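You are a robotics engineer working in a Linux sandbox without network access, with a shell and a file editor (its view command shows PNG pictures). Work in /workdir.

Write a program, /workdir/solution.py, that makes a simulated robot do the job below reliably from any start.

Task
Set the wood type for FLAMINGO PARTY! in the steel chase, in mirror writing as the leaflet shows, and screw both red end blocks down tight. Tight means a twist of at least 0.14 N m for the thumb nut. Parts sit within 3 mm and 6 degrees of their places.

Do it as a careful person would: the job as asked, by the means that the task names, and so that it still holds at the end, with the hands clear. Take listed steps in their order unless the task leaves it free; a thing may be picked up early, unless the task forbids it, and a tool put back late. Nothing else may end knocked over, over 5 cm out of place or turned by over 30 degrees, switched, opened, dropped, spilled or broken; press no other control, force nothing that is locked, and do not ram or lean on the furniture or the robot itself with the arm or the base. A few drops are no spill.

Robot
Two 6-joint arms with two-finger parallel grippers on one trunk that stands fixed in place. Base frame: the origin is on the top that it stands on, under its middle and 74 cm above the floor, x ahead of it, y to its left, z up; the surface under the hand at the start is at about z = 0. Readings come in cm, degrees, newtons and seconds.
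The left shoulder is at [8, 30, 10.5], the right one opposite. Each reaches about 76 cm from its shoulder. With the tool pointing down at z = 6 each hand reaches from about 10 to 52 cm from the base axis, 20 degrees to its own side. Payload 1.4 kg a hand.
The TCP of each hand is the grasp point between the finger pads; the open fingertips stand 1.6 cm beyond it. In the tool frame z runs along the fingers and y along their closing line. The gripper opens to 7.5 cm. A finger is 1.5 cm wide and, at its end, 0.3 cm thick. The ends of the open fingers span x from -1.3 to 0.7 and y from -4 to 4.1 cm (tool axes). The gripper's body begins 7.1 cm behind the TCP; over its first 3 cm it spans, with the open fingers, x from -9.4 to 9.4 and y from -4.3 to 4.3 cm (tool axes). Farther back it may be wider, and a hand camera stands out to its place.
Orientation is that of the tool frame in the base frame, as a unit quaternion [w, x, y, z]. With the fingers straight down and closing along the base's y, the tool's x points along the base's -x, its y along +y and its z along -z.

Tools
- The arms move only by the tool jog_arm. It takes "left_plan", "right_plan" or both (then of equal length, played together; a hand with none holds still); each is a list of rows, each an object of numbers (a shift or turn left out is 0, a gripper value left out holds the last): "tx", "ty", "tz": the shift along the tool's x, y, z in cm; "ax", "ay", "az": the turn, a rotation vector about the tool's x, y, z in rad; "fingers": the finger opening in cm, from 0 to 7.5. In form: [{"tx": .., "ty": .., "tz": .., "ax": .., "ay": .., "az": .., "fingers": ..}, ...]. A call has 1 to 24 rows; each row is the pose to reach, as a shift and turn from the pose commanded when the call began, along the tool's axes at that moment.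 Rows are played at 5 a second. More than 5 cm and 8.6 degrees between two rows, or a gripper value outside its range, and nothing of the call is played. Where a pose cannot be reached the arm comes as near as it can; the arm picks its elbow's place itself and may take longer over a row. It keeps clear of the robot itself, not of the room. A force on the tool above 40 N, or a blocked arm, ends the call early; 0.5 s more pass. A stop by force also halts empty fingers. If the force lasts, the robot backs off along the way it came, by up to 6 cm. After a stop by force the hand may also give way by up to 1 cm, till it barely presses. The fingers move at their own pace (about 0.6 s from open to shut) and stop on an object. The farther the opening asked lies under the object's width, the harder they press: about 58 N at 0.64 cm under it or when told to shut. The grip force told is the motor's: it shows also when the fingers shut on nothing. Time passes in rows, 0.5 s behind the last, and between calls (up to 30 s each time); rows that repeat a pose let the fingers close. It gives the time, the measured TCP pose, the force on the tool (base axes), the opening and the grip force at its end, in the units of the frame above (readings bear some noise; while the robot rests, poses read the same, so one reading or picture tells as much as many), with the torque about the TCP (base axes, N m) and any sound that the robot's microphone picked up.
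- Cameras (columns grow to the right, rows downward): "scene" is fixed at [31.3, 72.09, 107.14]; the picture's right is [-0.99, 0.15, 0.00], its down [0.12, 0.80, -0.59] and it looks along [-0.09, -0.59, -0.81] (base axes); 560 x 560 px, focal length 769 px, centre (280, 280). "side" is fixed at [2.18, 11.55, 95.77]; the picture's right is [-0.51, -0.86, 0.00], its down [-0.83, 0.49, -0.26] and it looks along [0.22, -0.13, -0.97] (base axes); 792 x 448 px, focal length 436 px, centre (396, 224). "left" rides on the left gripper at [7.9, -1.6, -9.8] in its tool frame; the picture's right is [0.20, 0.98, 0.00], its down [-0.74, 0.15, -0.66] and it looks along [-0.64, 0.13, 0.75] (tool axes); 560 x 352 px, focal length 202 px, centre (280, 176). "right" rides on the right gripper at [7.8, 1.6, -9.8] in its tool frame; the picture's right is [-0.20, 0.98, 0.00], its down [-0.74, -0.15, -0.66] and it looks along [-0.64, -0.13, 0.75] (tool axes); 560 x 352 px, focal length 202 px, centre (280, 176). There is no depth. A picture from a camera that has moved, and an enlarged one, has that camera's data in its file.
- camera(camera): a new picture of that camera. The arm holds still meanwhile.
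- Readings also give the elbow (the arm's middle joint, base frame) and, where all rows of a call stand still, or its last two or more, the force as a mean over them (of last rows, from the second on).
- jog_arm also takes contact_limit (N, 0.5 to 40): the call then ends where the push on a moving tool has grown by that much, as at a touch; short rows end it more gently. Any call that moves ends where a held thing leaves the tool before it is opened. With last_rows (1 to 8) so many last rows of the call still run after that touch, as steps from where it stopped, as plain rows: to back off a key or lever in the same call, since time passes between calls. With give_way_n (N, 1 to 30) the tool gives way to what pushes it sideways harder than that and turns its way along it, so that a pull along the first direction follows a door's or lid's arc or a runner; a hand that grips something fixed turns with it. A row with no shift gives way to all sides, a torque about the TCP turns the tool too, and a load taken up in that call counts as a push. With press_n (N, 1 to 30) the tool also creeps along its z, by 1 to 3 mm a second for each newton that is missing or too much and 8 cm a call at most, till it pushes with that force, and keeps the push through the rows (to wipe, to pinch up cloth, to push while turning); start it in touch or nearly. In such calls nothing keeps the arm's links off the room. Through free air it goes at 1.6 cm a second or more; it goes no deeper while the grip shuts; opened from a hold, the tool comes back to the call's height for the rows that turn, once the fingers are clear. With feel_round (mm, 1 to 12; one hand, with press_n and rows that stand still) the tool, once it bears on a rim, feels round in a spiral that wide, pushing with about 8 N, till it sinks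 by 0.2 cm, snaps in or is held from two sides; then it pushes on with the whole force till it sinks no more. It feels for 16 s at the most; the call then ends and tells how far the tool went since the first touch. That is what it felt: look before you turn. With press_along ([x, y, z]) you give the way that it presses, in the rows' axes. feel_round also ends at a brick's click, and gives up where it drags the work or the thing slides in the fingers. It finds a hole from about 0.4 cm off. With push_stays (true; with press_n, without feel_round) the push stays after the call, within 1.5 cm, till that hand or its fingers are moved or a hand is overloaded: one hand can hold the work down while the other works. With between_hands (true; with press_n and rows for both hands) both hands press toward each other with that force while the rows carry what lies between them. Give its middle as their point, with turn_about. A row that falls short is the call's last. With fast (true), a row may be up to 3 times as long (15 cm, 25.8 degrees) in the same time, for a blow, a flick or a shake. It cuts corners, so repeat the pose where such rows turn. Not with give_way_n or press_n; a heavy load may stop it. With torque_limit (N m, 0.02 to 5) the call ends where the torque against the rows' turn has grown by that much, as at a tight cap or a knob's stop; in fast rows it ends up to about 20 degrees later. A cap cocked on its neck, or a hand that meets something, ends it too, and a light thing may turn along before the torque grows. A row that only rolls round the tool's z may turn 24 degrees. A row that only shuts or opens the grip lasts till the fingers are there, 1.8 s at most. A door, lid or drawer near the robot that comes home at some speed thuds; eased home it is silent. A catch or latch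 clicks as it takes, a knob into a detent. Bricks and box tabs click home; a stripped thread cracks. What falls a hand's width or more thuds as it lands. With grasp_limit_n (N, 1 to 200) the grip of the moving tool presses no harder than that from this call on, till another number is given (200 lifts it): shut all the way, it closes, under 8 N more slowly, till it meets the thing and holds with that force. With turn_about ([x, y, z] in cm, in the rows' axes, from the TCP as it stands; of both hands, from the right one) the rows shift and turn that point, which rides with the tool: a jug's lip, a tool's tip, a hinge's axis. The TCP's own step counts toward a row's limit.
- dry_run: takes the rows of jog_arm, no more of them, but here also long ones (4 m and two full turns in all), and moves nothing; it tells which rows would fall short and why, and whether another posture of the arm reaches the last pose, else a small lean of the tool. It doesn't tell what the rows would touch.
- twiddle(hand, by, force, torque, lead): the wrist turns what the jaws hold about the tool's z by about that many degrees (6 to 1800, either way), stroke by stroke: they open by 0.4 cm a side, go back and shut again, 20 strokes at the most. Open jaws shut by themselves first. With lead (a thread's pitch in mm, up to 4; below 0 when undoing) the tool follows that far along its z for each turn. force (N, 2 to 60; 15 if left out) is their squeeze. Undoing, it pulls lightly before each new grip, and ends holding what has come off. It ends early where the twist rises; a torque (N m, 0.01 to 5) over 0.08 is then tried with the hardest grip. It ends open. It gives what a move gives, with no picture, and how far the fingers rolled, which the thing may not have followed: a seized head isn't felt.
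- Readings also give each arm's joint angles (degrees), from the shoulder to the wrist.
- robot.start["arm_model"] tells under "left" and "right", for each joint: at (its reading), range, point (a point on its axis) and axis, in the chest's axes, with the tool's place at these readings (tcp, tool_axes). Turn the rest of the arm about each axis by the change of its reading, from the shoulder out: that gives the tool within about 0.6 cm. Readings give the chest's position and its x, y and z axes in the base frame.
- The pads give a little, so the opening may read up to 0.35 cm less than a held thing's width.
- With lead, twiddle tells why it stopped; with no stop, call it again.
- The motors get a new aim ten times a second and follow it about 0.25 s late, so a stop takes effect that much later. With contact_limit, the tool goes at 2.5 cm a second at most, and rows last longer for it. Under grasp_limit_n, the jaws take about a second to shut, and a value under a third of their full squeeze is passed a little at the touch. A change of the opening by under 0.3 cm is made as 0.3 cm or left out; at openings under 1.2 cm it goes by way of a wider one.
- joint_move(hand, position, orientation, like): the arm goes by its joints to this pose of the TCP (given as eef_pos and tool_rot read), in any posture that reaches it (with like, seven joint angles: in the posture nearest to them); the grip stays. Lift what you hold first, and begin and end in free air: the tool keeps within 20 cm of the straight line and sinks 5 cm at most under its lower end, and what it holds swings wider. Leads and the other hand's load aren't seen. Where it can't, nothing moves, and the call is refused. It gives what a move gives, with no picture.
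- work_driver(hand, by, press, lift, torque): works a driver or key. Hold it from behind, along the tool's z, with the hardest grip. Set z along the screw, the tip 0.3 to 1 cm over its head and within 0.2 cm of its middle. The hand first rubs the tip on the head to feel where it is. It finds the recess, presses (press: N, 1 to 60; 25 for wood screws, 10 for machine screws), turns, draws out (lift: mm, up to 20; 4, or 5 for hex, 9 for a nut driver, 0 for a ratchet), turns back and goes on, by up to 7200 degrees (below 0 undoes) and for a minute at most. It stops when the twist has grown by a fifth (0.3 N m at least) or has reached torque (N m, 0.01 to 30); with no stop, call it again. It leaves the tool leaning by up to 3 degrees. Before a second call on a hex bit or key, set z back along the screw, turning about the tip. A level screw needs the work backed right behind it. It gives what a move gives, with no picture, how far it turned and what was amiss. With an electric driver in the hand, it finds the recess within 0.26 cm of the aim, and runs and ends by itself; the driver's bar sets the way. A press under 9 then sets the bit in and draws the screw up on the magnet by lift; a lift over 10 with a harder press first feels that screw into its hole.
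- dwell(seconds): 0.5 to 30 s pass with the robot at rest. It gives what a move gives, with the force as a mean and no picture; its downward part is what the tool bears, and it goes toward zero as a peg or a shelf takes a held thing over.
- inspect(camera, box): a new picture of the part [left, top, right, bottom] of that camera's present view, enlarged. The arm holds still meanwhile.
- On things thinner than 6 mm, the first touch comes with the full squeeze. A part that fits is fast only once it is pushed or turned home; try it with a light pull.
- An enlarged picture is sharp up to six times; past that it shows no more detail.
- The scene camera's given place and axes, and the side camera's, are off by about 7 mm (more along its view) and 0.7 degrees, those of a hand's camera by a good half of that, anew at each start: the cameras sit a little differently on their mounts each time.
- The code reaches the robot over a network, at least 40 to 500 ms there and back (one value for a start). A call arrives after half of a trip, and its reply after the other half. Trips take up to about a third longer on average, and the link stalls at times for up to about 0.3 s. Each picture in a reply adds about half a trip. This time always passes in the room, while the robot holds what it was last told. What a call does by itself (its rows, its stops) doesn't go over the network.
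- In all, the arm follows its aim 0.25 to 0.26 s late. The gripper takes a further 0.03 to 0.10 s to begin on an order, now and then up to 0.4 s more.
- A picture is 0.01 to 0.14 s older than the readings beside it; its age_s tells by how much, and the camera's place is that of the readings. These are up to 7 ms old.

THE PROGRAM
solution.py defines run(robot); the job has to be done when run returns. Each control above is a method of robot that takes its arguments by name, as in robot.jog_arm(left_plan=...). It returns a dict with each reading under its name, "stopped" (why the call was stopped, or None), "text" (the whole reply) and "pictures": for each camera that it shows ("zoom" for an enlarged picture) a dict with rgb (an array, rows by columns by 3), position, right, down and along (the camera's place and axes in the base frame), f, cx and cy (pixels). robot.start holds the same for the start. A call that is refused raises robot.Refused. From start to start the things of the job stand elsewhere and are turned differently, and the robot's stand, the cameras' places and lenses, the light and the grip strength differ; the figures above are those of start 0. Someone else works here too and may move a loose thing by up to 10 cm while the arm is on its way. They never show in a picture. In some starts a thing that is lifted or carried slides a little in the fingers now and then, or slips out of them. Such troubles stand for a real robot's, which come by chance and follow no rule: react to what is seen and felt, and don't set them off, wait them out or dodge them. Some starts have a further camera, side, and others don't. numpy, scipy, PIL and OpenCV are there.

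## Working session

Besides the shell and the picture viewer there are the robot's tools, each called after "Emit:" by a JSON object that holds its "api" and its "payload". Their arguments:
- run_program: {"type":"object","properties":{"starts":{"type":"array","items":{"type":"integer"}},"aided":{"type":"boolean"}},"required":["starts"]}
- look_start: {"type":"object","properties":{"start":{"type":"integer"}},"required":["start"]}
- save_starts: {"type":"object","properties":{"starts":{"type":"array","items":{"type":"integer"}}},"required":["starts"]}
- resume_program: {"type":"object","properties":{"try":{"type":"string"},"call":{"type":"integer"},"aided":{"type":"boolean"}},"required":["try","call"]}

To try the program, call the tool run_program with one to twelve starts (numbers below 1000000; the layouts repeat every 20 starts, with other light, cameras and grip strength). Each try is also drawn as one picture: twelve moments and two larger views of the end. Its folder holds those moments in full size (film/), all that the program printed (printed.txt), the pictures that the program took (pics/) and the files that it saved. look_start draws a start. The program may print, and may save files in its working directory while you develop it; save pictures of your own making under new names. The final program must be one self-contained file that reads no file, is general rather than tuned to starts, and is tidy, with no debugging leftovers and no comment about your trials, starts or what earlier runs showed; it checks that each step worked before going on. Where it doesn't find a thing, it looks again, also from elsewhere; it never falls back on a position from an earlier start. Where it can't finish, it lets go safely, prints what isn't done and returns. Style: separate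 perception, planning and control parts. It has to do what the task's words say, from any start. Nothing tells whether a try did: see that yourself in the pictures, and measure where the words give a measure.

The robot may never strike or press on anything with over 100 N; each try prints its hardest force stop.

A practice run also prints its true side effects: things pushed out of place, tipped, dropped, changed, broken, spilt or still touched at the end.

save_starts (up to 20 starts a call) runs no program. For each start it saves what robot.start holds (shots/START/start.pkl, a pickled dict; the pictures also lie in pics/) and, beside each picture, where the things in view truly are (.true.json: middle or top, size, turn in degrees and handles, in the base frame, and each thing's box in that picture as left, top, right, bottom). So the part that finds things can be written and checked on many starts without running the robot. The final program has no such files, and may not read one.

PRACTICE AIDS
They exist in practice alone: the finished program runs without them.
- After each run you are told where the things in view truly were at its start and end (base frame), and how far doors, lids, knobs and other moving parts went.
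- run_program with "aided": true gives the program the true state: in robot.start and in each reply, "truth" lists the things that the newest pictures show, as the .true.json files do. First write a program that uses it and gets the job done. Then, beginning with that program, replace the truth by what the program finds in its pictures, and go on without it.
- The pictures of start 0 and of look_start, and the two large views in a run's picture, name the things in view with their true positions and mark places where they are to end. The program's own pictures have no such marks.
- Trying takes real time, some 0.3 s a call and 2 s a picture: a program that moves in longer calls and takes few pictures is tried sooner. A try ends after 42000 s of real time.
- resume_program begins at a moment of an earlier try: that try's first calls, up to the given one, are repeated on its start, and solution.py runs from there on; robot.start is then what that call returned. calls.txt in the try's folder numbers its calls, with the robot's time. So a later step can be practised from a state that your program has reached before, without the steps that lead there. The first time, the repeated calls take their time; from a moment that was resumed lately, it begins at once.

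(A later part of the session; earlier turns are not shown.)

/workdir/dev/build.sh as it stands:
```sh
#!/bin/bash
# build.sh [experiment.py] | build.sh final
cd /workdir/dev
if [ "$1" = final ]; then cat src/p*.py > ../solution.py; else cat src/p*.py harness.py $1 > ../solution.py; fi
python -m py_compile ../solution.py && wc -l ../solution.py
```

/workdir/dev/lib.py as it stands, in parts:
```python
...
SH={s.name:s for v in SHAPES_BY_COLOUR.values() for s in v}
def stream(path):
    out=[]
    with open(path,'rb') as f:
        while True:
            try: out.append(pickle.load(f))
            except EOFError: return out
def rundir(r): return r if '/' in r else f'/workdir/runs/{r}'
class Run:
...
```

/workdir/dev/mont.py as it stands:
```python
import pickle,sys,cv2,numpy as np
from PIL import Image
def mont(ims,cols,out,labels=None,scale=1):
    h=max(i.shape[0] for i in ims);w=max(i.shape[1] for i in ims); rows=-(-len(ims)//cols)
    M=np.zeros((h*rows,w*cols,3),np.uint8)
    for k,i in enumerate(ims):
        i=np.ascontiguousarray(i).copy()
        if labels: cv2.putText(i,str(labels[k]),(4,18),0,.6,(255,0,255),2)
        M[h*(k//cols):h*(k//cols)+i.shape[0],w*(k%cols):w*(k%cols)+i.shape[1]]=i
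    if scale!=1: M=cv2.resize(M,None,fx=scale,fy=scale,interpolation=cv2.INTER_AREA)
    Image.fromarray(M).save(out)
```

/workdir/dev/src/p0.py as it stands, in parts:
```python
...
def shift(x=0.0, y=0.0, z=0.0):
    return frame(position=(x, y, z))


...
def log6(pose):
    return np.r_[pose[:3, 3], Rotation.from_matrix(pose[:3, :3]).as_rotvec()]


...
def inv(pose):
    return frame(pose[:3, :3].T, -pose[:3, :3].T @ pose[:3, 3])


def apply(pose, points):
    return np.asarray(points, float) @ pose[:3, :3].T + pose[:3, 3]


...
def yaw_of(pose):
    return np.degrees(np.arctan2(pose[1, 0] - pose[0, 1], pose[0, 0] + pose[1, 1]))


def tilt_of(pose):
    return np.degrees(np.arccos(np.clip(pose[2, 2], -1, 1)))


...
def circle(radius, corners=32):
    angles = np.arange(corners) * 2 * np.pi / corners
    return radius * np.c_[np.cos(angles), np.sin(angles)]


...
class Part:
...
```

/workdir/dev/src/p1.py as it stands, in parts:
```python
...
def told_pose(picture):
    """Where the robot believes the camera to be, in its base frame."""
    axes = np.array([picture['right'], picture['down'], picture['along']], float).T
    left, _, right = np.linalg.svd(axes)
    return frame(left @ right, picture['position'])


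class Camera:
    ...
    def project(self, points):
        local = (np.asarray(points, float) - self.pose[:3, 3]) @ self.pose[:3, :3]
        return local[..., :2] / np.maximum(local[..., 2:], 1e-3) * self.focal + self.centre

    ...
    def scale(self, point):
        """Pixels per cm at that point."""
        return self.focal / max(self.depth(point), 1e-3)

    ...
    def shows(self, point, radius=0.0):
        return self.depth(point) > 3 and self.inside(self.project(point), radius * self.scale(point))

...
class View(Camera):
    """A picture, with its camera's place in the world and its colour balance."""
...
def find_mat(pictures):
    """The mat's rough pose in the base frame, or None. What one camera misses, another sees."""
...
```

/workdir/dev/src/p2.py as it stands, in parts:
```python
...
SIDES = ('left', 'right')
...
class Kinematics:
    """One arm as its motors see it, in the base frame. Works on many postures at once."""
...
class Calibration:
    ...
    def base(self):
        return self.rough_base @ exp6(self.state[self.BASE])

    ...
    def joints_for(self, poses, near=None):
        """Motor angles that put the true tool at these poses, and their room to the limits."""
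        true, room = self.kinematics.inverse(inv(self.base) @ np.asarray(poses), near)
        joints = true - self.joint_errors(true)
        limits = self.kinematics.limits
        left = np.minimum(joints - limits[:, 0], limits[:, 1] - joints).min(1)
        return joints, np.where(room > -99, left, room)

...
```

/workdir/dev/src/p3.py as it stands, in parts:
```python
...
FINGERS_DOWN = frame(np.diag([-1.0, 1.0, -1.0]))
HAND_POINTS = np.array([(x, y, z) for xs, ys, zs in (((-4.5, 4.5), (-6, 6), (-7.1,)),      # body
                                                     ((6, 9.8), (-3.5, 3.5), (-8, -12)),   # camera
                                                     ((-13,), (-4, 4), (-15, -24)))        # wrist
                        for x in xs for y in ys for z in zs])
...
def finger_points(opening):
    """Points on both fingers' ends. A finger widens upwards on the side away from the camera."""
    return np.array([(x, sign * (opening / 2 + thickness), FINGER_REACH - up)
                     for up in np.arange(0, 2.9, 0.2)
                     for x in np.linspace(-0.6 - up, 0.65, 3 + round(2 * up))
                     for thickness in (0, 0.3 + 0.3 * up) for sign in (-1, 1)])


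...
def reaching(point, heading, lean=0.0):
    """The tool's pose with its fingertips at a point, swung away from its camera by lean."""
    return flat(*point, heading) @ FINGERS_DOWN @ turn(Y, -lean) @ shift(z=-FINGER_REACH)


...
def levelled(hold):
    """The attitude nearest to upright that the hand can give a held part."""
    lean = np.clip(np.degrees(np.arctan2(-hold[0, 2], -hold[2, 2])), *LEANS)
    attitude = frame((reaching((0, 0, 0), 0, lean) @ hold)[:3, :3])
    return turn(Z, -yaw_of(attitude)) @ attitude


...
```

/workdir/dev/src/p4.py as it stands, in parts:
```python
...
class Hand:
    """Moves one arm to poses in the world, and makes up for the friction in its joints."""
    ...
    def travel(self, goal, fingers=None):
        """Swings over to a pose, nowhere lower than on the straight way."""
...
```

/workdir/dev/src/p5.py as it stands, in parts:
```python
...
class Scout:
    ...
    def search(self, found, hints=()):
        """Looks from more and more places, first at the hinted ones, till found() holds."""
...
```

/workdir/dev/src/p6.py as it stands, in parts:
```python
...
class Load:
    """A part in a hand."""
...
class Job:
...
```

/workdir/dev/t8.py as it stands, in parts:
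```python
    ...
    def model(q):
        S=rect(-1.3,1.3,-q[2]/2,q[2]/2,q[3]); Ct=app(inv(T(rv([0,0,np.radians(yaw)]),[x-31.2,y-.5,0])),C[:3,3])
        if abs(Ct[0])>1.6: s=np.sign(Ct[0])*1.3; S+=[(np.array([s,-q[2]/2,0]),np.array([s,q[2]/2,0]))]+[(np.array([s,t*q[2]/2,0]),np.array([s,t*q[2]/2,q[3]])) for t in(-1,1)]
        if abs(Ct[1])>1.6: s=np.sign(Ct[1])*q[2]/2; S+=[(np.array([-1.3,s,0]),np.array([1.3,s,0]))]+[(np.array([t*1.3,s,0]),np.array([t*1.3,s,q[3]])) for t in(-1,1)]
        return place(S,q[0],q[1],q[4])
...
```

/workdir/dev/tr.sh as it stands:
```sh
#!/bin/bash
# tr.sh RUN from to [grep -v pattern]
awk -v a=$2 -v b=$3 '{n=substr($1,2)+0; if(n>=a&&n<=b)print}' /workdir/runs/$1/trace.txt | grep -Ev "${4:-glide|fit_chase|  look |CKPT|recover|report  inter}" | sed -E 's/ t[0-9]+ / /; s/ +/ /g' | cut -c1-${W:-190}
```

View /workdir/runs/017_start8/film.png

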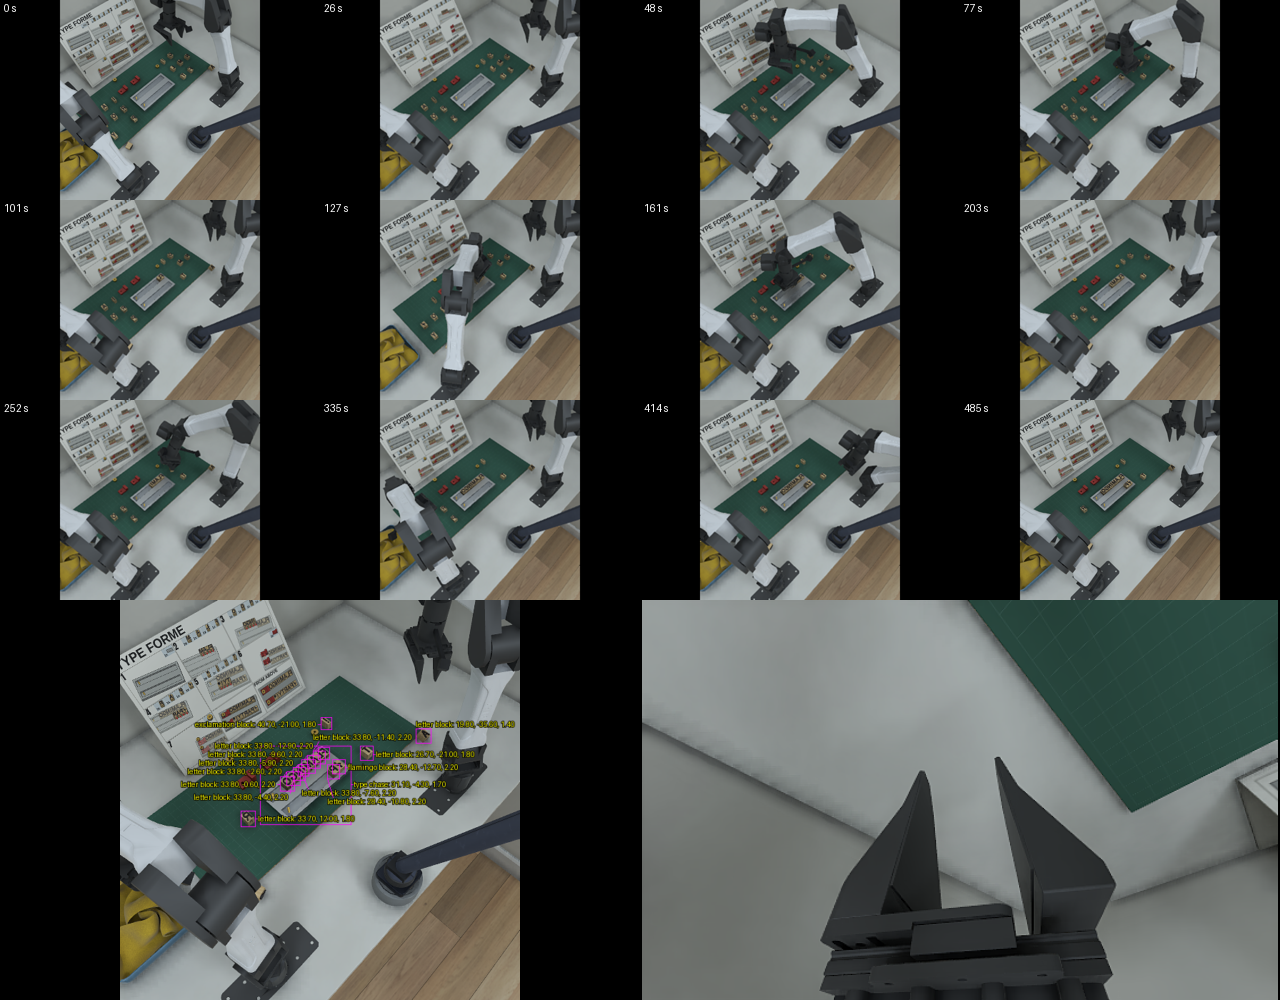

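```bash
cd /workdir/dev; W=420 ./tr.sh 017_start8 338 356 'fit_chase|CKPT'; echo; W=260 ./tr.sh 017_start4 290 345 'fit_chase|CKPT|glide' | cut -c1-260 | tail -40; python - <<'E'
from lib import *
R=Run('017_start4')
for n in range(295,319):
    c=R.calls[n]
    if c[0]=='dry_run': print(n,[(k,v) for k,v in c[2].items() if k not in('text','pictures') and not k.startswith(('left_','right_','chest'))])
E
```

```text
#338 fit_seated -> <P q0.92 [-7.75 -6.36 0.41 y-0.0 t0.2]>
#338 check_seat P -> <P q0.92 [-7.75 -6.36 0.41 y-0.0 t0.2]>
#338 install P [-2.70 -6.50 0.42 y0.0 t0.0] -> None
#338 find A None -> None
#339 glide left [-7.81 -5.73 6.50 y-90.5 t19.7] err [ 0.02 -0.07 -0.21] [-0. -0.1 0.1] F [-0.2 0.5 0. ] w 3.49
#341 glide left [-6.57 39.00 11.10 y10.5 t0.0] err [ 0.13 -0.01 0.06] [ 0.1 -0.3 -0.2] F [ 1.2 -0.2 0.4] w 3.49
#342 ! dry_run None {'right hand would fall short': "row 7 (row 7: the arm would meet the robot's body; short by 1.3 cm and 0.0 degrees; no clear posture reaches the last pose from here; it does with the tool turned by [-14.0, 0.0, -5.0] degrees about the base axes)"}
#343 choose_grasp A [-2.70 -4.63 0.42 y0.0 t0.0] -> (G(right c2.5 d1 o4.0 [-16.80 -30.80 2.36 y88.6 t20.0]) <A q0.90 [-16.04 -31.15 -0.35 y0.2 t15.7]>)
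#344 glide right [-16.80 -30.80 6.58 y88.6 t20.0] err [0.03 0. 0.04] [ 0.2 -0.5 0.1] F [0.9 0.2 1.2] w 4.49
#345 look right V1 [-16.78 -30.70 6.78 y88.4 t20.3]
#346 identify -> <A q0.90 [-15.99 -31.07 -0.31 y-0.1 t15.3]>
#347 ! jog_arm None {'right hand out of reach, approached as far as the arm can': "row 2 (row 2: the arm would meet the robot's body; short by 0.9 cm and 4.0 degrees)"}
#347 glide RAISED Interrupted('the right arm was stopped: right hand out of reach, approached as far as the arm can')
#348 glide right [-16.67 -30.95 6.62 y88.9 t18.5] err [-0.04 0.05 -0.35] [-0. 0.3 0.1] F [-0.1 -0.7 0.2] w 3.99
#348 recover -> None
#348 find A [-16.35 -31.14 0.75] -> None
#349 ! dry_run None {'right hand would fall short': "row 7 (row 7: the arm would meet the robot's body; short by 2.7 cm and 0.0 degrees; no clear posture reaches the last pose from here; it does with the tool turned by [-14.0, 0.0, -4.0] degrees about the base axes)"}
#350 choose_grasp A [-2.70 -4.63 0.42 y0.0 t0.0] -> (G(right c2.0 d1 o4.0 [-16.74 -30.77 2.42 y88.2 t19.0]) <A q0.90 [-15.99 -31.07 -0.31 y-0.1 t15.3]>)
#352 glide right [-16.74 -30.77 6.58 y88.2 t19.0] err [-0.03 0.04 -0.17] [0. 0.6 0.1] F [ 0.9 0.1 -0.5] w 4.49
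#353 look right V1 [-16.80 -30.72 6.43 y88.5 t18.5]
#354 identify -> <A q0.90 [-15.98 -31.06 -0.34 y-0.0 t15.2]>
#355 ! jog_arm None {'right hand out of reach, approached as far as the arm can': "row 2 (row 2: the arm would meet the robot's body; short by 0.4 cm and 2.0 degrees)"}
#355 glide RAISED Interrupted('the right arm was stopped: right hand out of reach, approached as far as the arm can')
#356 glide right [-16.68 -30.86 6.42 y89.5 t16.3] err [-0.08 0.02 -0.29] [0.1 0.4 0.1] F [ 0.3 -0.6 -1.4] w 3.99
#356 recover -> None
#356 find A [-16.29 -31.08 0.79] -> None

#310 ! dry_run None {'right hand would fall short': "row 6, 7 (row 6: the arm would meet the robot's body; short by 2.7 cm and 13.0 degrees; no clear posture reaches the last pose from here; it does with the tool turned by [24.0, 17.0, 6.0] degrees about the b
#311 ! dry_run None {'right hand would fall short': "row 6, 7 (row 6: the arm would meet the robot's body; short by 2.0 cm and 10.0 degrees; no clear posture reaches the last pose from here; it does with the tool turned by [-17.0, 25.0, 1.0] degrees about the 
#312 ! dry_run None {'right hand would fall short': "row 5, 6, 7 (row 5: the arm would meet the robot's body; short by 0.5 cm and 3.0 degrees; no clear posture reaches the last pose from here)"}
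#313 ! dry_run None {'right hand would fall short': "row 5, 6, 7 (row 5: the arm would meet the robot's body; short by 0.7 cm and 6.0 degrees; no clear posture reaches the last pose from here)"}
#314 ! dry_run None {'right hand would fall short': "row 5, 6, 7 (row 5: the arm would meet the robot's body; short by 0.6 cm and 3.0 degrees; no clear posture reaches the last pose from here)"}
#315 ! dry_run None {'right hand would fall short': "row 6, 7 (row 6: the arm would meet the robot's body; short by 2.9 cm and 21.0 degrees; no clear posture reaches the last pose from here)"}
#316 ! dry_run None {'right hand would fall short': "row 6, 7 (row 6: the arm would meet the robot's body; short by 1.4 cm and 7.0 degrees; no clear posture reaches the last pose from here; it does with the tool turned by [-8.0, 12.0, 1.0] degrees about the ba
#317 ! dry_run None {'right hand would fall short': "row 5, 6, 7 (row 5: the arm would meet the robot's body; short by 0.6 cm and 5.0 degrees; no clear posture reaches the last pose from here)"}
#318 ! dry_run None {'right hand would fall short': "row 5, 6, 7 (row 5: the arm would meet the robot's body; short by 0.8 cm and 5.0 degrees; no clear posture reaches the last pose from here)"}
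#318 choose_grasp RAISED Interrupted('no hand can take the A')
#318 recover -> None
#321 look right V1 [-18.95 -32.27 11.74 y-45.7 t0.2]
#322 recognise -> <A q0.91 [-19.05 -32.27 -0.60 y-145.9 t0.1]>
#322 look_at [-19.02 -32.27 0.54] -> True
#322 find A [-19.02 -32.27 0.54] -> None
#323 ! dry_run None {'right hand would fall short': "row 3, 4, 5, 6, 7 (row 3: the arm would meet the robot's body; short by 0.5 cm and 1.0 degrees; no clear posture reaches the last pose from here)"}
#324 ! dry_run None {'right hand would fall short': "row 5, 6, 7 (row 5: the arm would meet the robot's body; short by 1.2 cm and 2.0 degrees; no clear posture reaches the last pose from here)"}
#325 ! dry_run None {'right hand would fall short': "row 3, 4, 5, 6, 7 (row 3: the arm would meet the robot's body; short by 0.9 cm and 4.0 degrees; no clear posture reaches the last pose from here)"}
#326 ! dry_run None {'right hand would fall short': "row 6, 7 (row 6: the arm would meet the robot's body; short by 0.6 cm and 2.0 degrees; no clear posture reaches the last pose from here)"}
#327 ! dry_run None {'right hand would fall short': "row 3, 4, 5, 6, 7 (row 3: the arm would meet the robot's body; short by 1.0 cm and 6.0 degrees; no clear posture reaches the last pose from here)"}
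#328 ! dry_run None {'right hand would fall short': "row 6, 7 (row 6: the arm would meet the robot's body; short by 0.5 cm and 3.0 degrees; no clear posture reaches the last pose from here; it does with the tool turned by [28.0, -4.0, -9.0] degrees about the b
#329 ! dry_run None {'right hand would fall short': "row 1, 2, 3, 4, 5, 6, 7 (row 1: the arm would meet the robot's body; short by 0.3 cm and 5.0 degrees; no clear posture reaches the last pose from here; it does with the tool turned by [25.0, 17.0, 0.0] degre
#330 ! dry_run None {'right hand would fall short': "row 2, 3, 4, 5, 6, 7 (row 2: the arm would meet the robot's body; short by 0.3 cm and 5.0 degrees; no clear posture reaches the last pose from here)"}
#331 ! dry_run None {'right hand would fall short': "row 3, 4, 5, 6, 7 (row 3: the arm would meet the robot's body; short by 0.7 cm and 10.0 degrees; no clear posture reaches the last pose from here)"}
#332 ! dry_run None {'right hand would fall short': "row 1, 2, 3, 4, 5, 6, 7 (row 1: the arm would meet the robot's body; short by 0.3 cm and 4.0 degrees; no clear posture reaches the last pose from here; it does with the tool turned by [-17.0, 25.0, 1.0] degr
#333 ! dry_run None {'right hand would fall short': "row 2, 3, 4, 5, 6, 7 (row 2: the arm would meet the robot's body; short by 0.4 cm and 7.0 degrees; no clear posture reaches the last pose from here)"}
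#334 ! dry_run None {'right hand would fall short': "row 2, 3, 4, 5, 6, 7 (row 2: the arm would meet the robot's body; short by 0.2 cm and 4.0 degrees; no clear posture reaches the last pose from here)"}
#335 ! dry_run None {'right hand would fall short': "row 3, 4, 5, 6, 7 (row 3: the arm would meet the robot's body; short by 1.1 cm and 15.0 degrees; no clear posture reaches the last pose from here)"}
#336 ! dry_run None {'right hand would fall short': "row 2, 3, 4, 5, 6, 7 (row 2: the arm would meet the robot's body; short by 0.6 cm and 10.0 degrees; no clear posture reaches the last pose from here)"}
#337 ! dry_run None {'right hand would fall short': "row 2, 3, 4, 5, 6, 7 (row 2: the arm would meet the robot's body; short by 1.3 cm and 16.0 degrees; no clear posture reaches the last pose from here; it does with the tool turned by [-8.0, 12.0, 1.0] degrees
#338 ! dry_run None {'right hand would fall short': "row 3, 4, 5, 6, 7 (row 3: the arm would meet the robot's body; short by 1.1 cm and 19.0 degrees; no clear posture reaches the last pose from here)"}
#339 ! dry_run None {'right hand would fall short': "row 2, 3, 4, 5, 6, 7 (row 2: the arm would meet the robot's body; short by 0.5 cm and 6.0 degrees; no clear posture reaches the last pose from here)"}
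#339 choose_grasp RAISED Interrupted('no hand can take the A')
#339 recover -> None
#342 look right V1 [-18.99 -32.34 11.59 y-45.7 t0.4]
#343 recognise -> <A q0.91 [-19.05 -32.29 -0.60 y-146.3 t0.0]>
#343 look_at [-19.05 -32.27 0.54] -> True
#343 find A [-19.05 -32.27 0.54] -> None
#344 ! dry_run None {'right hand would fall short': "row 3, 4, 5, 6, 7 (row 3: the arm would meet the robot's body; short by 0.6 cm and 2.0 degrees; no clear posture reaches the last pose from here)"}
#345 ! dry_run None {'right hand would fall short': "row 5, 6, 7 (row 5: the arm would meet the robot's body; short by 1.2 cm and 2.0 degrees; no clear posture reaches the last pose from here)"}
302 [('stopped', None), ('right hand would fall short', "row 6, 7 (row 6: the arm would meet the robot's body; short by 2.9 cm and 4.0 degrees; no clear posture reaches the last pose from here)")]
303 [('stopped', None), ('right hand would fall short', "row 6, 7 (row 6: the arm would meet the robot's body; short by 1.6 cm and 2.0 degrees; no clear posture reaches the last pose from here)")]
304 [('stopped', None), ('right hand would fall short', "row 5, 6, 7 (row 5: the arm would meet the robot's body; short by 1.1 cm and 2.0 degrees; no clear posture reaches the last pose from here)")]
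305 [('stopped', None), ('right hand would fall short', "row 6, 7 (row 6: the arm would meet the robot's body; short by 0.7 cm and 1.0 degrees; no clear posture reaches the last pose from here)")]
306 [('stopped', None), ('right hand would fall short', "row 5, 6, 7 (row 5: the arm would meet the robot's body; short by 1.6 cm and 4.0 degrees; no clear posture reaches the last pose from here)")]
307 [('stopped', None), ('right hand would fall short', "row 6, 7 (row 6: the arm would meet the robot's body; short by 0.8 cm and 2.0 degrees; no clear posture reaches the last pose from here; it does with the tool turned by [28.0, -4.0, -9.0] degrees about the base axes)")]
308 [('stopped', None), ('right hand would fall short', "row 6, 7 (row 6: the arm would meet the robot's body; short by 2.5 cm and 12.0 degrees; no clear posture reaches the last pose from here; it does with the tool turned by [25.0, 17.0, 0.0] degrees about the base axes)")]
309 [('stopped', None), ('right hand would fall short', "row 5, 6, 7 (row 5: the arm would meet the robot's body; short by 0.7 cm and 5.0 degrees; no clear posture reaches the last pose from here)")]
310 [('stopped', None), ('right hand would fall short', "row 6, 7 (row 6: the arm would meet the robot's body; short by 2.7 cm and 13.0 degrees; no clear posture reaches the last pose from here; it does with the tool turned by [24.0, 17.0, 6.0] degrees about the base axes)")]
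311 [('stopped', None), ('right hand would fall short', "row 6, 7 (row 6: the arm would meet the robot's body; short by 2.0 cm and 10.0 degrees; no clear posture reaches the last pose from here; it does with the tool turned by [-17.0, 25.0, 1.0] degrees about the base axes)")]
312 [('stopped', None), ('right hand would fall short', "row 5, 6, 7 (row 5: the arm would meet the robot's body; short by 0.5 cm and 3.0 degrees; no clear posture reaches the last pose from here)")]
313 [('stopped', None), ('right hand would fall short', "row 5, 6, 7 (row 5: the arm would meet the robot's body; short by 0.7 cm and 6.0 degrees; no clear posture reaches the last pose from here)")]
314 [('stopped', None), ('right hand would fall short', "row 5, 6, 7 (row 5: the arm would meet the robot's body; short by 0.6 cm and 3.0 degrees; no clear posture reaches the last pose from here)")]
315 [('stopped', None), ('right hand would fall short', "row 6, 7 (row 6: the arm would meet the robot's body; short by 2.9 cm and 21.0 degrees; no clear posture reaches the last pose from here)")]
316 [('stopped', None), ('right hand would fall short', "row 6, 7 (row 6: the arm would meet the robot's body; short by 1.4 cm and 7.0 degrees; no clear posture reaches the last pose from here; it does with the tool turned by [-8.0, 12.0, 1.0] degrees about the base axes)")]
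317 [('stopped', None), ('right hand would fall short', "row 5, 6, 7 (row 5: the arm would meet the robot's body; short by 0.6 cm and 5.0 degrees; no clear posture reaches the last pose from here)")]
318 [('stopped', None), ('right hand would fall short', "row 5, 6, 7 (row 5: the arm would meet the robot's body; short by 0.8 cm and 5.0 degrees; no clear posture reaches the last pose from here)")]
```

```bash
cd /workdir; ls shots | tr '\n' ' '; ls shots/4 shots/4/pics; python - <<'E'
import json,glob,numpy as np
for s in sorted(map(int,[p.split('/')[-1] for p in glob.glob('shots/*')])):
    T={}
    for f in glob.glob(f'shots/{s}/**/*.true.json',recursive=True):
        d=json.load(open(f))
        L=d if isinstance(d,list) else d.get('things',d)
        if s==4 and not T: print(str(d)[:600])
        for t in L:
            p=t.get('middle') or t.get('top')
            T[(t['name'],round(p[0],1),round(p[1],1))]=(p,t.get('turn'))
    out=[]
    for k,(p,tn) in T.items():
        if not any(w in k[0] for w in('block','nut')): continue
        d=min(np.hypot(p[0]-6,abs(p[1])-30),99)
        if d<21 or abs(p[1])>36: out.append(f'{k[0][:3]}({p[0]:.1f},{p[1]:.1f},{p[2]:.1f}) d{d:.1f}')
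    print(s,len(T),' '.join(out))
E
```

```text
0 1 10 11 12 13 14 15 16 17 18 19 2 3 4 5 6 7 8 9 shots/4:
pics
start.pkl

shots/4/pics:
000_left.json
000_left.png
000_left.true.json
000_right.json
000_right.png
000_right.true.json
000_scene.json
000_scene.png
000_scene.true.json
000_side.json
000_side.png
000_side.true.jsonTraceback (most recent call last):
  File "<stdin>", line 10, in <module>
TypeError: 'NoneType' object is not subscriptable
```

```bash
cd /workdir; head -c 900 shots/4/pics/000_side.true.json; echo; python - <<'E'
import json
d=json.load(open('shots/4/pics/000_side.true.json')); print(type(d), d.keys() if isinstance(d,dict) else len(d))
E
```

```text
{"time_s": 0.0, "things": [{"name": "type chase", "centre": [26.8, -4.4, 1.7], "size": [20.8, 10.0, 2.2], "yaw": -90.0, "tilt": 0, "foot_top_z": [0.6, 2.9], "box": [338, 162, 435, 259]}, {"name": "letter block", "centre": [22.2, -26.7, 1.8], "size": [1.6, 2.6, 2.3], "yaw": -90.0, "tilt": 0, "foot_top_z": [0.6, 2.9], "box": [461, 145, 475, 160]}, {"name": "letter block", "centre": [29.2, -21.1, 1.8], "size": [1.6, 2.6, 2.3], "yaw": -90.0, "tilt": 0, "foot_top_z": [0.6, 2.9], "box": [422, 143, 435, 157]}, {"name": "letter block", "centre": [36.4, 17.5, 1.8], "size": [2.0, 2.6, 2.3], "yaw": -90.0, "tilt": 0, "foot_top_z": [0.6, 2.9], "box": [277, 244, 293, 260]}, {"name": "letter block", "centre": [29.2, -26.7, 1.8], "size": [2.1, 2.6, 2.3], "yaw": -90.0, "tilt": 0, "foot_top_z": [0.6, 2.9], "box": [437, 125, 452, 142]}, {"name": "letter block", "centre": [36.4, 11.9, 1.8], "size": [1.2, 2.
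<class 'dict'> dict_keys(['time_s', 'things'])
```

```bash
cd /workdir; python - <<'E'
import json,glob,numpy as np
for s in range(20):
    T={}
    for f in glob.glob(f'shots/{s}/**/*.true.json',recursive=True):
        for t in json.load(open(f))['things']:
            p=t.get('centre')
            if p: T[(t['name'],round(p[0],1),round(p[1],1))]=(p,t.get('yaw'),t.get('tilt'))
    out=[]
    for k,(p,tn,tl) in T.items():
        if not any(w in k[0] for w in('block','nut')): continue
        d=np.hypot(p[0]-6,abs(p[1])-30)
        if d<17 or abs(p[1])>36: out.append(f'{k[0][:3]}({p[0]:.1f},{p[1]:.1f},{p[2]:.1f} y{tn} t{tl}) d{d:.1f}')
    ch=[p for k,(p,_,_) in T.items() if 'chase' in k[0]]
    print(s,len(T),ch[0][:2],' '.join(out))
E
```

```text
0 16 [26.2, 0.7] let(22.6,-33.2,1.6 y127.0 t20) d16.9 let(21.7,28.2,1.8 y-90.0 t0) d15.8
1 16 [31.2, 0.7] 
2 16 [26.2, 0.7] let(20.2,-28.1,1.8 y158.0 t0) d14.3 let(21.7,28.2,1.8 y-90.0 t0) d15.8
3 16 [31.2, 0.7] let(22.6,-27.0,1.8 y45.0 t0) d16.9
4 16 [26.8, -4.4] let(22.2,-26.7,1.8 y-90.0 t0) d16.5 let(12.6,-36.8,1.2 y124.0 t0) d9.5
5 16 [31.2, -4.3] let(17.9,-32.9,1.2 y-7.0 t0) d12.2
6 16 [31.2, -4.3] let(25.9,-38.8,1.5 y174.0 t16) d21.8
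7 16 [31.9, -9.1] let(34.3,-37.0,1.8 y-90.0 t0) d29.2 let(18.1,-42.6,1.2 y28.0 t0) d17.5
8 16 [31.2, -4.3] let(19.9,-35.6,1.4 y-90.0 t15) d15.0
9 16 [31.2, -4.3] let(16.7,-33.9,1.2 y-78.0 t0) d11.4
10 16 [31.6, -4.5] 
11 16 [25.7, 6.1] let(21.7,-28.0,1.5 y-8.0 t18) d15.8 let(22.5,33.8,1.8 y-93.0 t0) d16.9
12 16 [30.8, -4.3] 
13 16 [26.2, -9.3] let(21.7,-31.6,1.8 y-90.0 t0) d15.8 let(28.7,-37.2,1.8 y-90.0 t0) d23.8 let(18.0,-48.6,1.2 y-4.0 t0) d22.1 let(21.7,-26.0,1.8 y-90.0 t0) d16.2
14 16 [31.2, -4.3] let(16.1,-35.2,1.2 y-74.0 t0) d11.4
15 16 [26.2, -9.3] let(21.7,-31.6,1.8 y-90.0 t0) d15.8 let(28.7,-37.2,1.8 y-90.0 t0) d23.8 let(17.4,-43.5,1.5 y149.0 t15) d17.7 let(21.7,-26.0,1.8 y-90.0 t0) d16.2
16 16 [31.2, -4.3] let(16.0,-40.7,1.2 y-174.0 t0) d14.6
17 16 [31.2, -4.3] 
18 16 [31.2, -14.3] let(26.7,-36.6,1.8 y-90.0 t0) d21.7 let(31.2,-36.6,1.8 y-132.0 t0) d26.0 let(33.7,-42.2,1.8 y-90.0 t0) d30.3 let(40.7,-36.6,1.8 y-90.0 t0) d35.3 let(11.9,-43.3,1.2 y177.0 t0) d14.5
19 16 [31.3, 5.4] 
```

```bash
cd /workdir/dev; cat >> lib.py <<'E'

class _Dummy:
    class Refused(Exception): pass
def offline(run,n):
    """Job as it was at a checkpoint, without a robot."""
    r=_Dummy(); folder=rundir(run)+'/'
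    with open(folder+'calls.pkl','rb') as f: r.start=pickle.load(f)
    d=[d for k,d in stream(folder+'ckpt.pkl') if k<=n][-1]
    j=Job(r); b=j.bench
    for s,(h,m) in d['hands'].items(): j.arms.hands[s].__dict__.update(h); j.arms.hands[s].model.__dict__.update(m)
    j.__dict__.update(d['job']); j.arms.__dict__.update(d['arms']); b.chase=d['chase']
    b.loose=[Part(SH[n],**p) for n,p in d['loose']]; b.seated=[(SH[n],p) for n,p in d['seated']]
    l=d['load']; j.load=l and Load(j.arms.hands[l[0]],SH[l[1]],l[2],l[3])
    return j,d['args'][-1]
def pf(v):
    P=v if v[2,2]>0 else v@FINGERS_DOWN
    return '[%.2f %.2f %.2f y%.1f t%.1f]'%(*v[:3,3],yaw_of(P),tilt_of(P))
E
cat > t33.py <<'E'
from lib import *
j,seat=offline('017_start6',70); l=j.load; P=j.planner
att=levelled(l.hold); print(pf(att),tilt_of(att))
resting=att@shift(*-l.shape.middle); resting=shift(z=-apply(resting,l.shape.corners)[:,2].min())@resting
tool=resting@inv(l.hold); print(pf(tool),apply(tool,HAND_POINTS)[:,2].min(),apply(tool,finger_points(2.6))[:,2].min())
m=j.arms.hands['right'].model
for lean in (-60,-45,-35,-25,0,30,45,55):
  print('lean',lean)
  for h in range(-120,121,30):
    T=[m.base@reaching((6+r,-30,1.6),h,lean) for r in range(10,60,4)]
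    print(h,m.joints_for(T)[1].round().astype(int)) if h>=0 else 0
E
python t33.py
```

```text
[0.00 0.00 0.00 y0.0 t20.0] 20.03944832258497
[0.00 0.93 2.26 y-90.0 t45.0] 0.9841573296446295 0.6659592781106776
lean -60
0 [  8   2  -5 -13 -24 -99 -99 -99 -99 -99 -99 -99 -99]
30 [ 10   4  -2  -9 -18 -33 -99 -99 -99 -99 -99 -99 -99]
60 [ 14  11   6   1  -4 -12 -22 -99 -99 -99 -99 -99 -99]
90 [ 21  21  20  19  17  15  11   7   0 -15 -99 -99 -99]
120 [27 27 30 33 33 31 31 26 20 15 12  8  6]
lean -45
0 [ 15  10   5  -1  -9 -20 -99 -99 -99 -99 -99 -99 -99]
30 [ 16  12   8   2  -4 -14 -99 -99 -99 -99 -99 -99 -99]
60 [ 20  18  16  12   8   2  -5 -19 -99 -99 -99 -99 -99]
90 [ 25  26  27  27  27  25  23  19  13   4 -99 -99 -99]
120 [22 24 26 30 35 33 27 22 18 16 13 11  9]
lean -35
0 [ 19  16  12   7   1  -7 -23 -99 -99 -99 -99 -99 -99]
30 [ 21  18  15  10   5  -2 -13 -99 -99 -99 -99 -99 -99]
60 [ 23  23  21  19  15  11   5  -4 -99 -99 -99 -99 -99]
90 [ 26  29  31  32  31  30  28  24  19  10 -99 -99 -99]
120 [21 22 26 30 33 27 23 19 16 14 12 11 10]
lean -25
0 [ 24  22  20  16  11   5  -4 -99 -99 -99 -99 -99 -99]
30 [ 24  24  22  18  14   9   1 -13 -99 -99 -99 -99 -99]
60 [ 26  27  26  25  22  19  14   7  -6 -99 -99 -99 -99]
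90 [ 27  31  33  35  35  33  31  27  22  15 -99 -99 -99]
120 [ 20  22  26  31  26  21  18  16  14  12  11  10 -99]
lean 0
0 [ 29  35  37  38  37  34  31  26  18   4 -99 -99 -99]
30 [ 29  35  37  38  37  35  31  26  20   7 -99 -99 -99]
60 [ 27  33  37  38  37  36  33  28  22  13 -99 -99 -99]
90 [ 25  30  35  37  38  37  34  31  26  19   5 -99 -99]
120 [ 20  17  13  10   9   7   6   6   5   4   4 -99 -99]
lean 30
0 [16 17 20 25 31 39 47 56 66 65 60 54 44]
30 [19 20 23 28 34 42 50 60 62 59 54 47 32]
60 [ 20  25  30  36  43  50  50  48  45  41  34  22 -99]
90 [ -2   6  11  14  16  18  19  20  21  14  -2 -99 -99]
120 [-24 -20 -17 -15 -14 -13 -12 -11 -10 -99 -99 -99 -99]
lean 45
0 [-11   4  10  12  16  23  30  38  47  57  68  80  78]
30 [ 9 14 15 17 22 29 36 44 54 60 60 61 61]
60 [-8 12 26 32 38 41 42 42 43 43 43 41 25]
90 [-25 -15  -8  -3   2   5   7  10  11   6 -99 -99 -99]
120 [-38 -33 -30 -28 -26 -24 -23 -22 -27 -99 -99 -99 -99]
lean 55
0 [-29 -18   1   3   6  12  19  27  36  46  56  67  77]
30 [-23  13  10  11  14  20  27  35  44  53  54  55  55]
60 [-27  -8   9  22  30  31  31  32  32  33  33  34  34]
90 [-36 -28 -21 -15 -10  -6  -3   0   2  -3 -99 -99 -99]
120 [-45 -41 -38 -35 -34 -32 -31 -29 -99 -99 -99 -99 -99]
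```

```bash
cd /workdir/dev; cat > t34.py <<'E'
from lib import *
ims=[]
for r in ('017_start6','017_start9','017_start4'):
    R=Run(r); st=R.start
    for cam in ('scene','side'):
        if cam not in st['pictures']: continue
        p=st['pictures'][cam]; v=View(p,told_pose(p))
        for side in SIDES:
            k=Kinematics(st,side); T=k.home_tool
            if not v.shows(apply(T,-10*Z),8): continue
            z=400/(40*v.scale(T[:3,3])); o=200-z*v.project(apply(T,-12*Z))
            im=cv2.warpAffine(np.uint8(np.clip(v.rgb*1.5,0,255)),np.c_[z*np.eye(2),o],(400,400),flags=cv2.INTER_CUBIC)
            for i,u in enumerate(v.project(apply(T,HAND_POINTS))*z+o): cv2.circle(im,(int(u[0]),int(u[1])),2,[(255,0,0),(0,255,0),(0,0,255)][0 if i<4 else 1 if i<12 else 2],-1)
            ims.append(im)
print(len(ims)); ims=ims[:6]
while len(ims)%3: ims.append(ims[0]*0)
cv2.imwrite('/tmp/a.png',np.vstack([np.hstack(ims[i:i+3]) for i in range(0,len(ims),3)])[...,::-1])
E
python t34.py
```

```text
7
```

View /tmp/a.png

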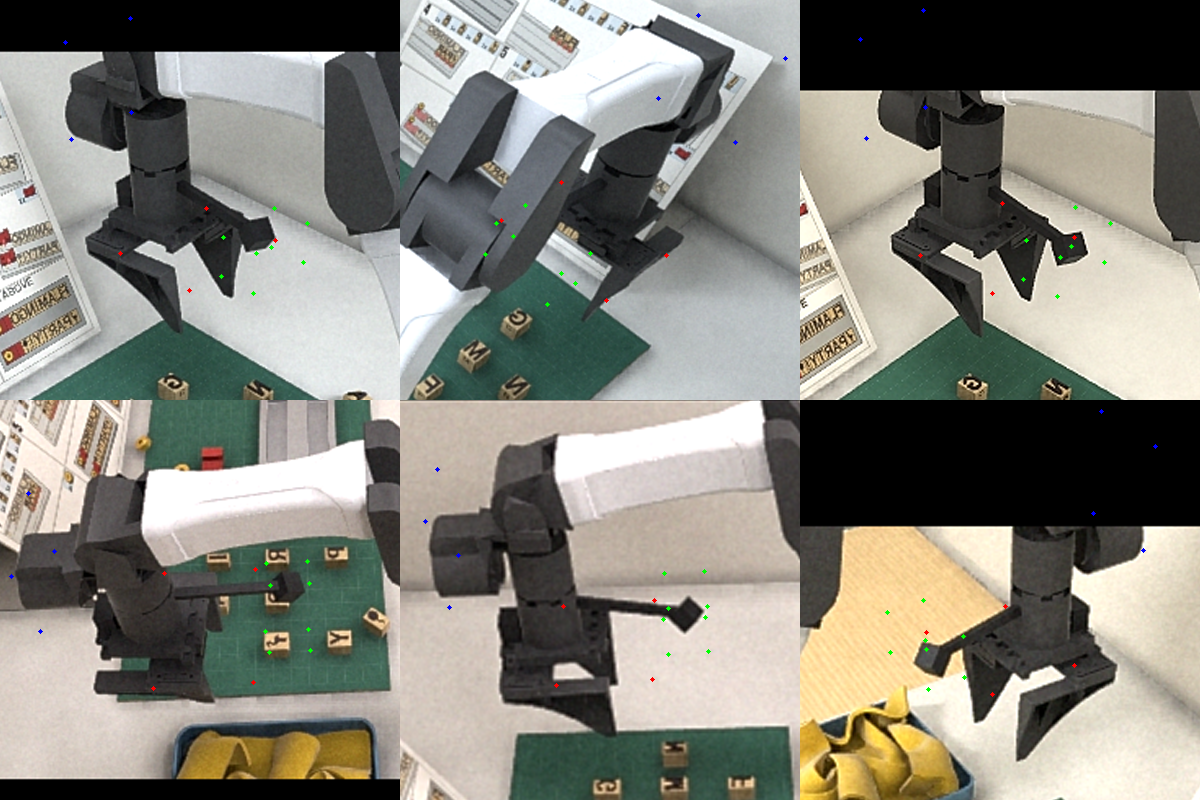

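```bash
cd /workdir/dev; cat > e5.py <<'E'
def main(robot):
    import re
    mat=find_mat(robot.start['pictures'].values())
    h=Hand(robot,'right',np.eye(4)); k=h.kinematics
    h.model.rough_base=np.eye(4)
    res={}
    for bearing in (-45,):
        h.travel(reaching((6+24*np.cos(np.radians(bearing)),-30+24*np.sin(np.radians(bearing)),10),bearing))
        for z in (0.6,4.4):
            for lean in (-45,-35,-25,-12,0,20,40):
                line=[]
                for hd in (0,22,45,68,90,112,-45,-90):
                    rs=np.arange(19.8,5.9,-0.6)
                    T=np.array([reaching((6+r*np.cos(np.radians(bearing)),-30+r*np.sin(np.radians(bearing)),z),bearing+hd,lean) for r in rs])
                    rows=[dict(zip(('tx','ty','tz','ax','ay','az'),map(float,log6(inv(k.tool(h.aim))@t))),fingers=4.0) for t in T]
                    try: r=robot._r.dry_run(right_plan=rows)
                    except robot.Refused as e: line.append('ref'); continue
                    s=next((v for kk,v in r.items() if 'fall short' in kk),None)
                    res[z,lean,hd]=s
                    if s is None: line.append('  <6  '); continue
                    n=int(re.search(r'\d+',s).group())
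                    line.append('%4.1f%s'%(rs[n-1],' b' if 'body' in s else ' j'))
                print(z,'%3d'%lean,' '.join(line))
    _pk.dump(res,open('res.pkl','wb'))
E
./build.sh e5.py
```

```text
2323 ../solution.py
```

Emit:
{"api": "run_program", "payload": {"starts": [4]}}

```text
start 4: the program ran to its end; ended at 19 s after 113 calls; force stops 0; side effects: none; picture: runs/018_start4/film.png
truly, at the start (base frame, cm): type chase middle [26.8, -4.4, 1.7], turned -90.0 degrees; letter block middle [22.2, -26.7, 1.8], turned -90.0 degrees; letter block middle [29.2, -21.1, 1.8], turned -90.0 degrees; letter block middle [36.4, 17.5, 1.8], turned -90.0 degrees; letter block middle [29.2, -26.7, 1.8], turned -90.0 degrees; letter block middle [36.4, 11.9, 1.8], turned -90.0 degrees; letter block middle [29.2, -32.3, 1.8], turned -90.0 degrees; letter block middle [36.2, -26.7, 1.8], turned -90.0 degrees; letter block middle [29.4, 17.5, 1.8], turned -90.0 degrees; flamingo block middle [29.4, 23.1, 1.8], turned -90.0 degrees; letter block middle [22.4, 11.9, 1.8], turned -90.0 degrees; letter block middle [12.6, -36.8, 1.2], turned 124.0 degrees; letter block middle [29.4, 11.9, 1.8], turned -90.0 degrees; letter block middle [22.2, -21.1, 1.8], turned -90.0 degrees; letter block middle [22.4, 23.1, 1.8], turned -90.0 degrees; exclamation block middle [36.2, -21.1, 1.8], turned -90.0 degrees
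truly, at the end (base frame, cm): type chase middle [26.8, -4.4, 1.7], turned -90.0 degrees; letter block middle [22.2, -26.7, 1.8], turned -90.0 degrees; letter block middle [29.2, -21.1, 1.8], turned -90.0 degrees; letter block middle [36.4, 17.5, 1.8], turned -90.0 degrees; letter block middle [29.2, -26.7, 1.8], turned -90.0 degrees; letter block middle [36.4, 11.9, 1.8], turned -90.0 degrees; letter block middle [29.2, -32.3, 1.8], turned -90.0 degrees; letter block middle [36.2, -26.7, 1.8], turned -90.0 degrees; letter block middle [29.4, 17.5, 1.8], turned -90.0 degrees; flamingo block middle [29.4, 23.1, 1.8], turned -90.0 degrees; letter block middle [22.4, 11.9, 1.8], turned -90.0 degrees; letter block middle [12.6, -36.8, 1.2], turned 124.0 degrees; letter block middle [29.4, 11.9, 1.8], turned -90.0 degrees; letter block middle [22.2, -21.1, 1.8], turned -90.0 degrees; letter block middle [22.4, 23.1, 1.8], turned -90.0 degrees; exclamation block middle [36.2, -21.1, 1.8], turned -90.0 degrees
0.6 -45  6.6 b  6.6 b  7.2 b  8.4 b  9.0 b 10.8 b 10.8 b 15.0 b
0.6 -35  7.8 b  8.4 b  9.0 b  9.0 b  9.6 b 11.4 b 10.8 b 15.0 b
0.6 -25 10.2 b 10.8 b 10.8 b  9.0 b 11.4 b 12.0 b 11.4 b 14.4 b
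0.6 -12 13.2 b 13.2 b 12.0 b 10.8 b 12.0 b 13.2 b 12.0 b 13.8 b
0.6   0 15.6 b 15.6 b 12.0 b 12.0 b 12.0 b 13.8 b 12.6 b 13.8 b
0.6  20 19.8 b 19.8 b 12.0 b 12.6 b 13.2 b 18.6 j 13.8 b 12.6 b
0.6  40 19.8 b 19.8 b 19.8 b 15.6 b 19.2 j 19.8 j 14.4 b 19.2 j
4.4 -45 19.8 j 19.8 j  7.2 b  7.8 b 10.2 b 12.6 b 11.4 b 13.8 b
4.4 -35  9.0 b  7.8 b  7.8 b  8.4 b 10.8 b 13.2 b 10.8 b 13.8 b
4.4 -25  9.0 b  9.0 b  8.4 b  9.6 b 11.4 b 13.2 b 11.4 b 13.2 b
4.4 -12 10.8 b 11.4 b 10.2 b 10.8 b 12.0 b 13.8 b 11.4 b 12.0 b
4.4   0 13.8 b 14.4 b 10.2 b 12.0 b 12.0 b 13.2 b 11.4 b 12.6 b
4.4  20 19.2 b 18.0 b 12.6 b 13.2 b 12.0 b 18.6 j 12.0 b 12.6 b
4.4  40 19.8 b 19.8 b 14.4 b 13.8 b 19.2 j 19.8 j 14.4 b 19.2 j
calls 1 t 2.8 cpu 2
```

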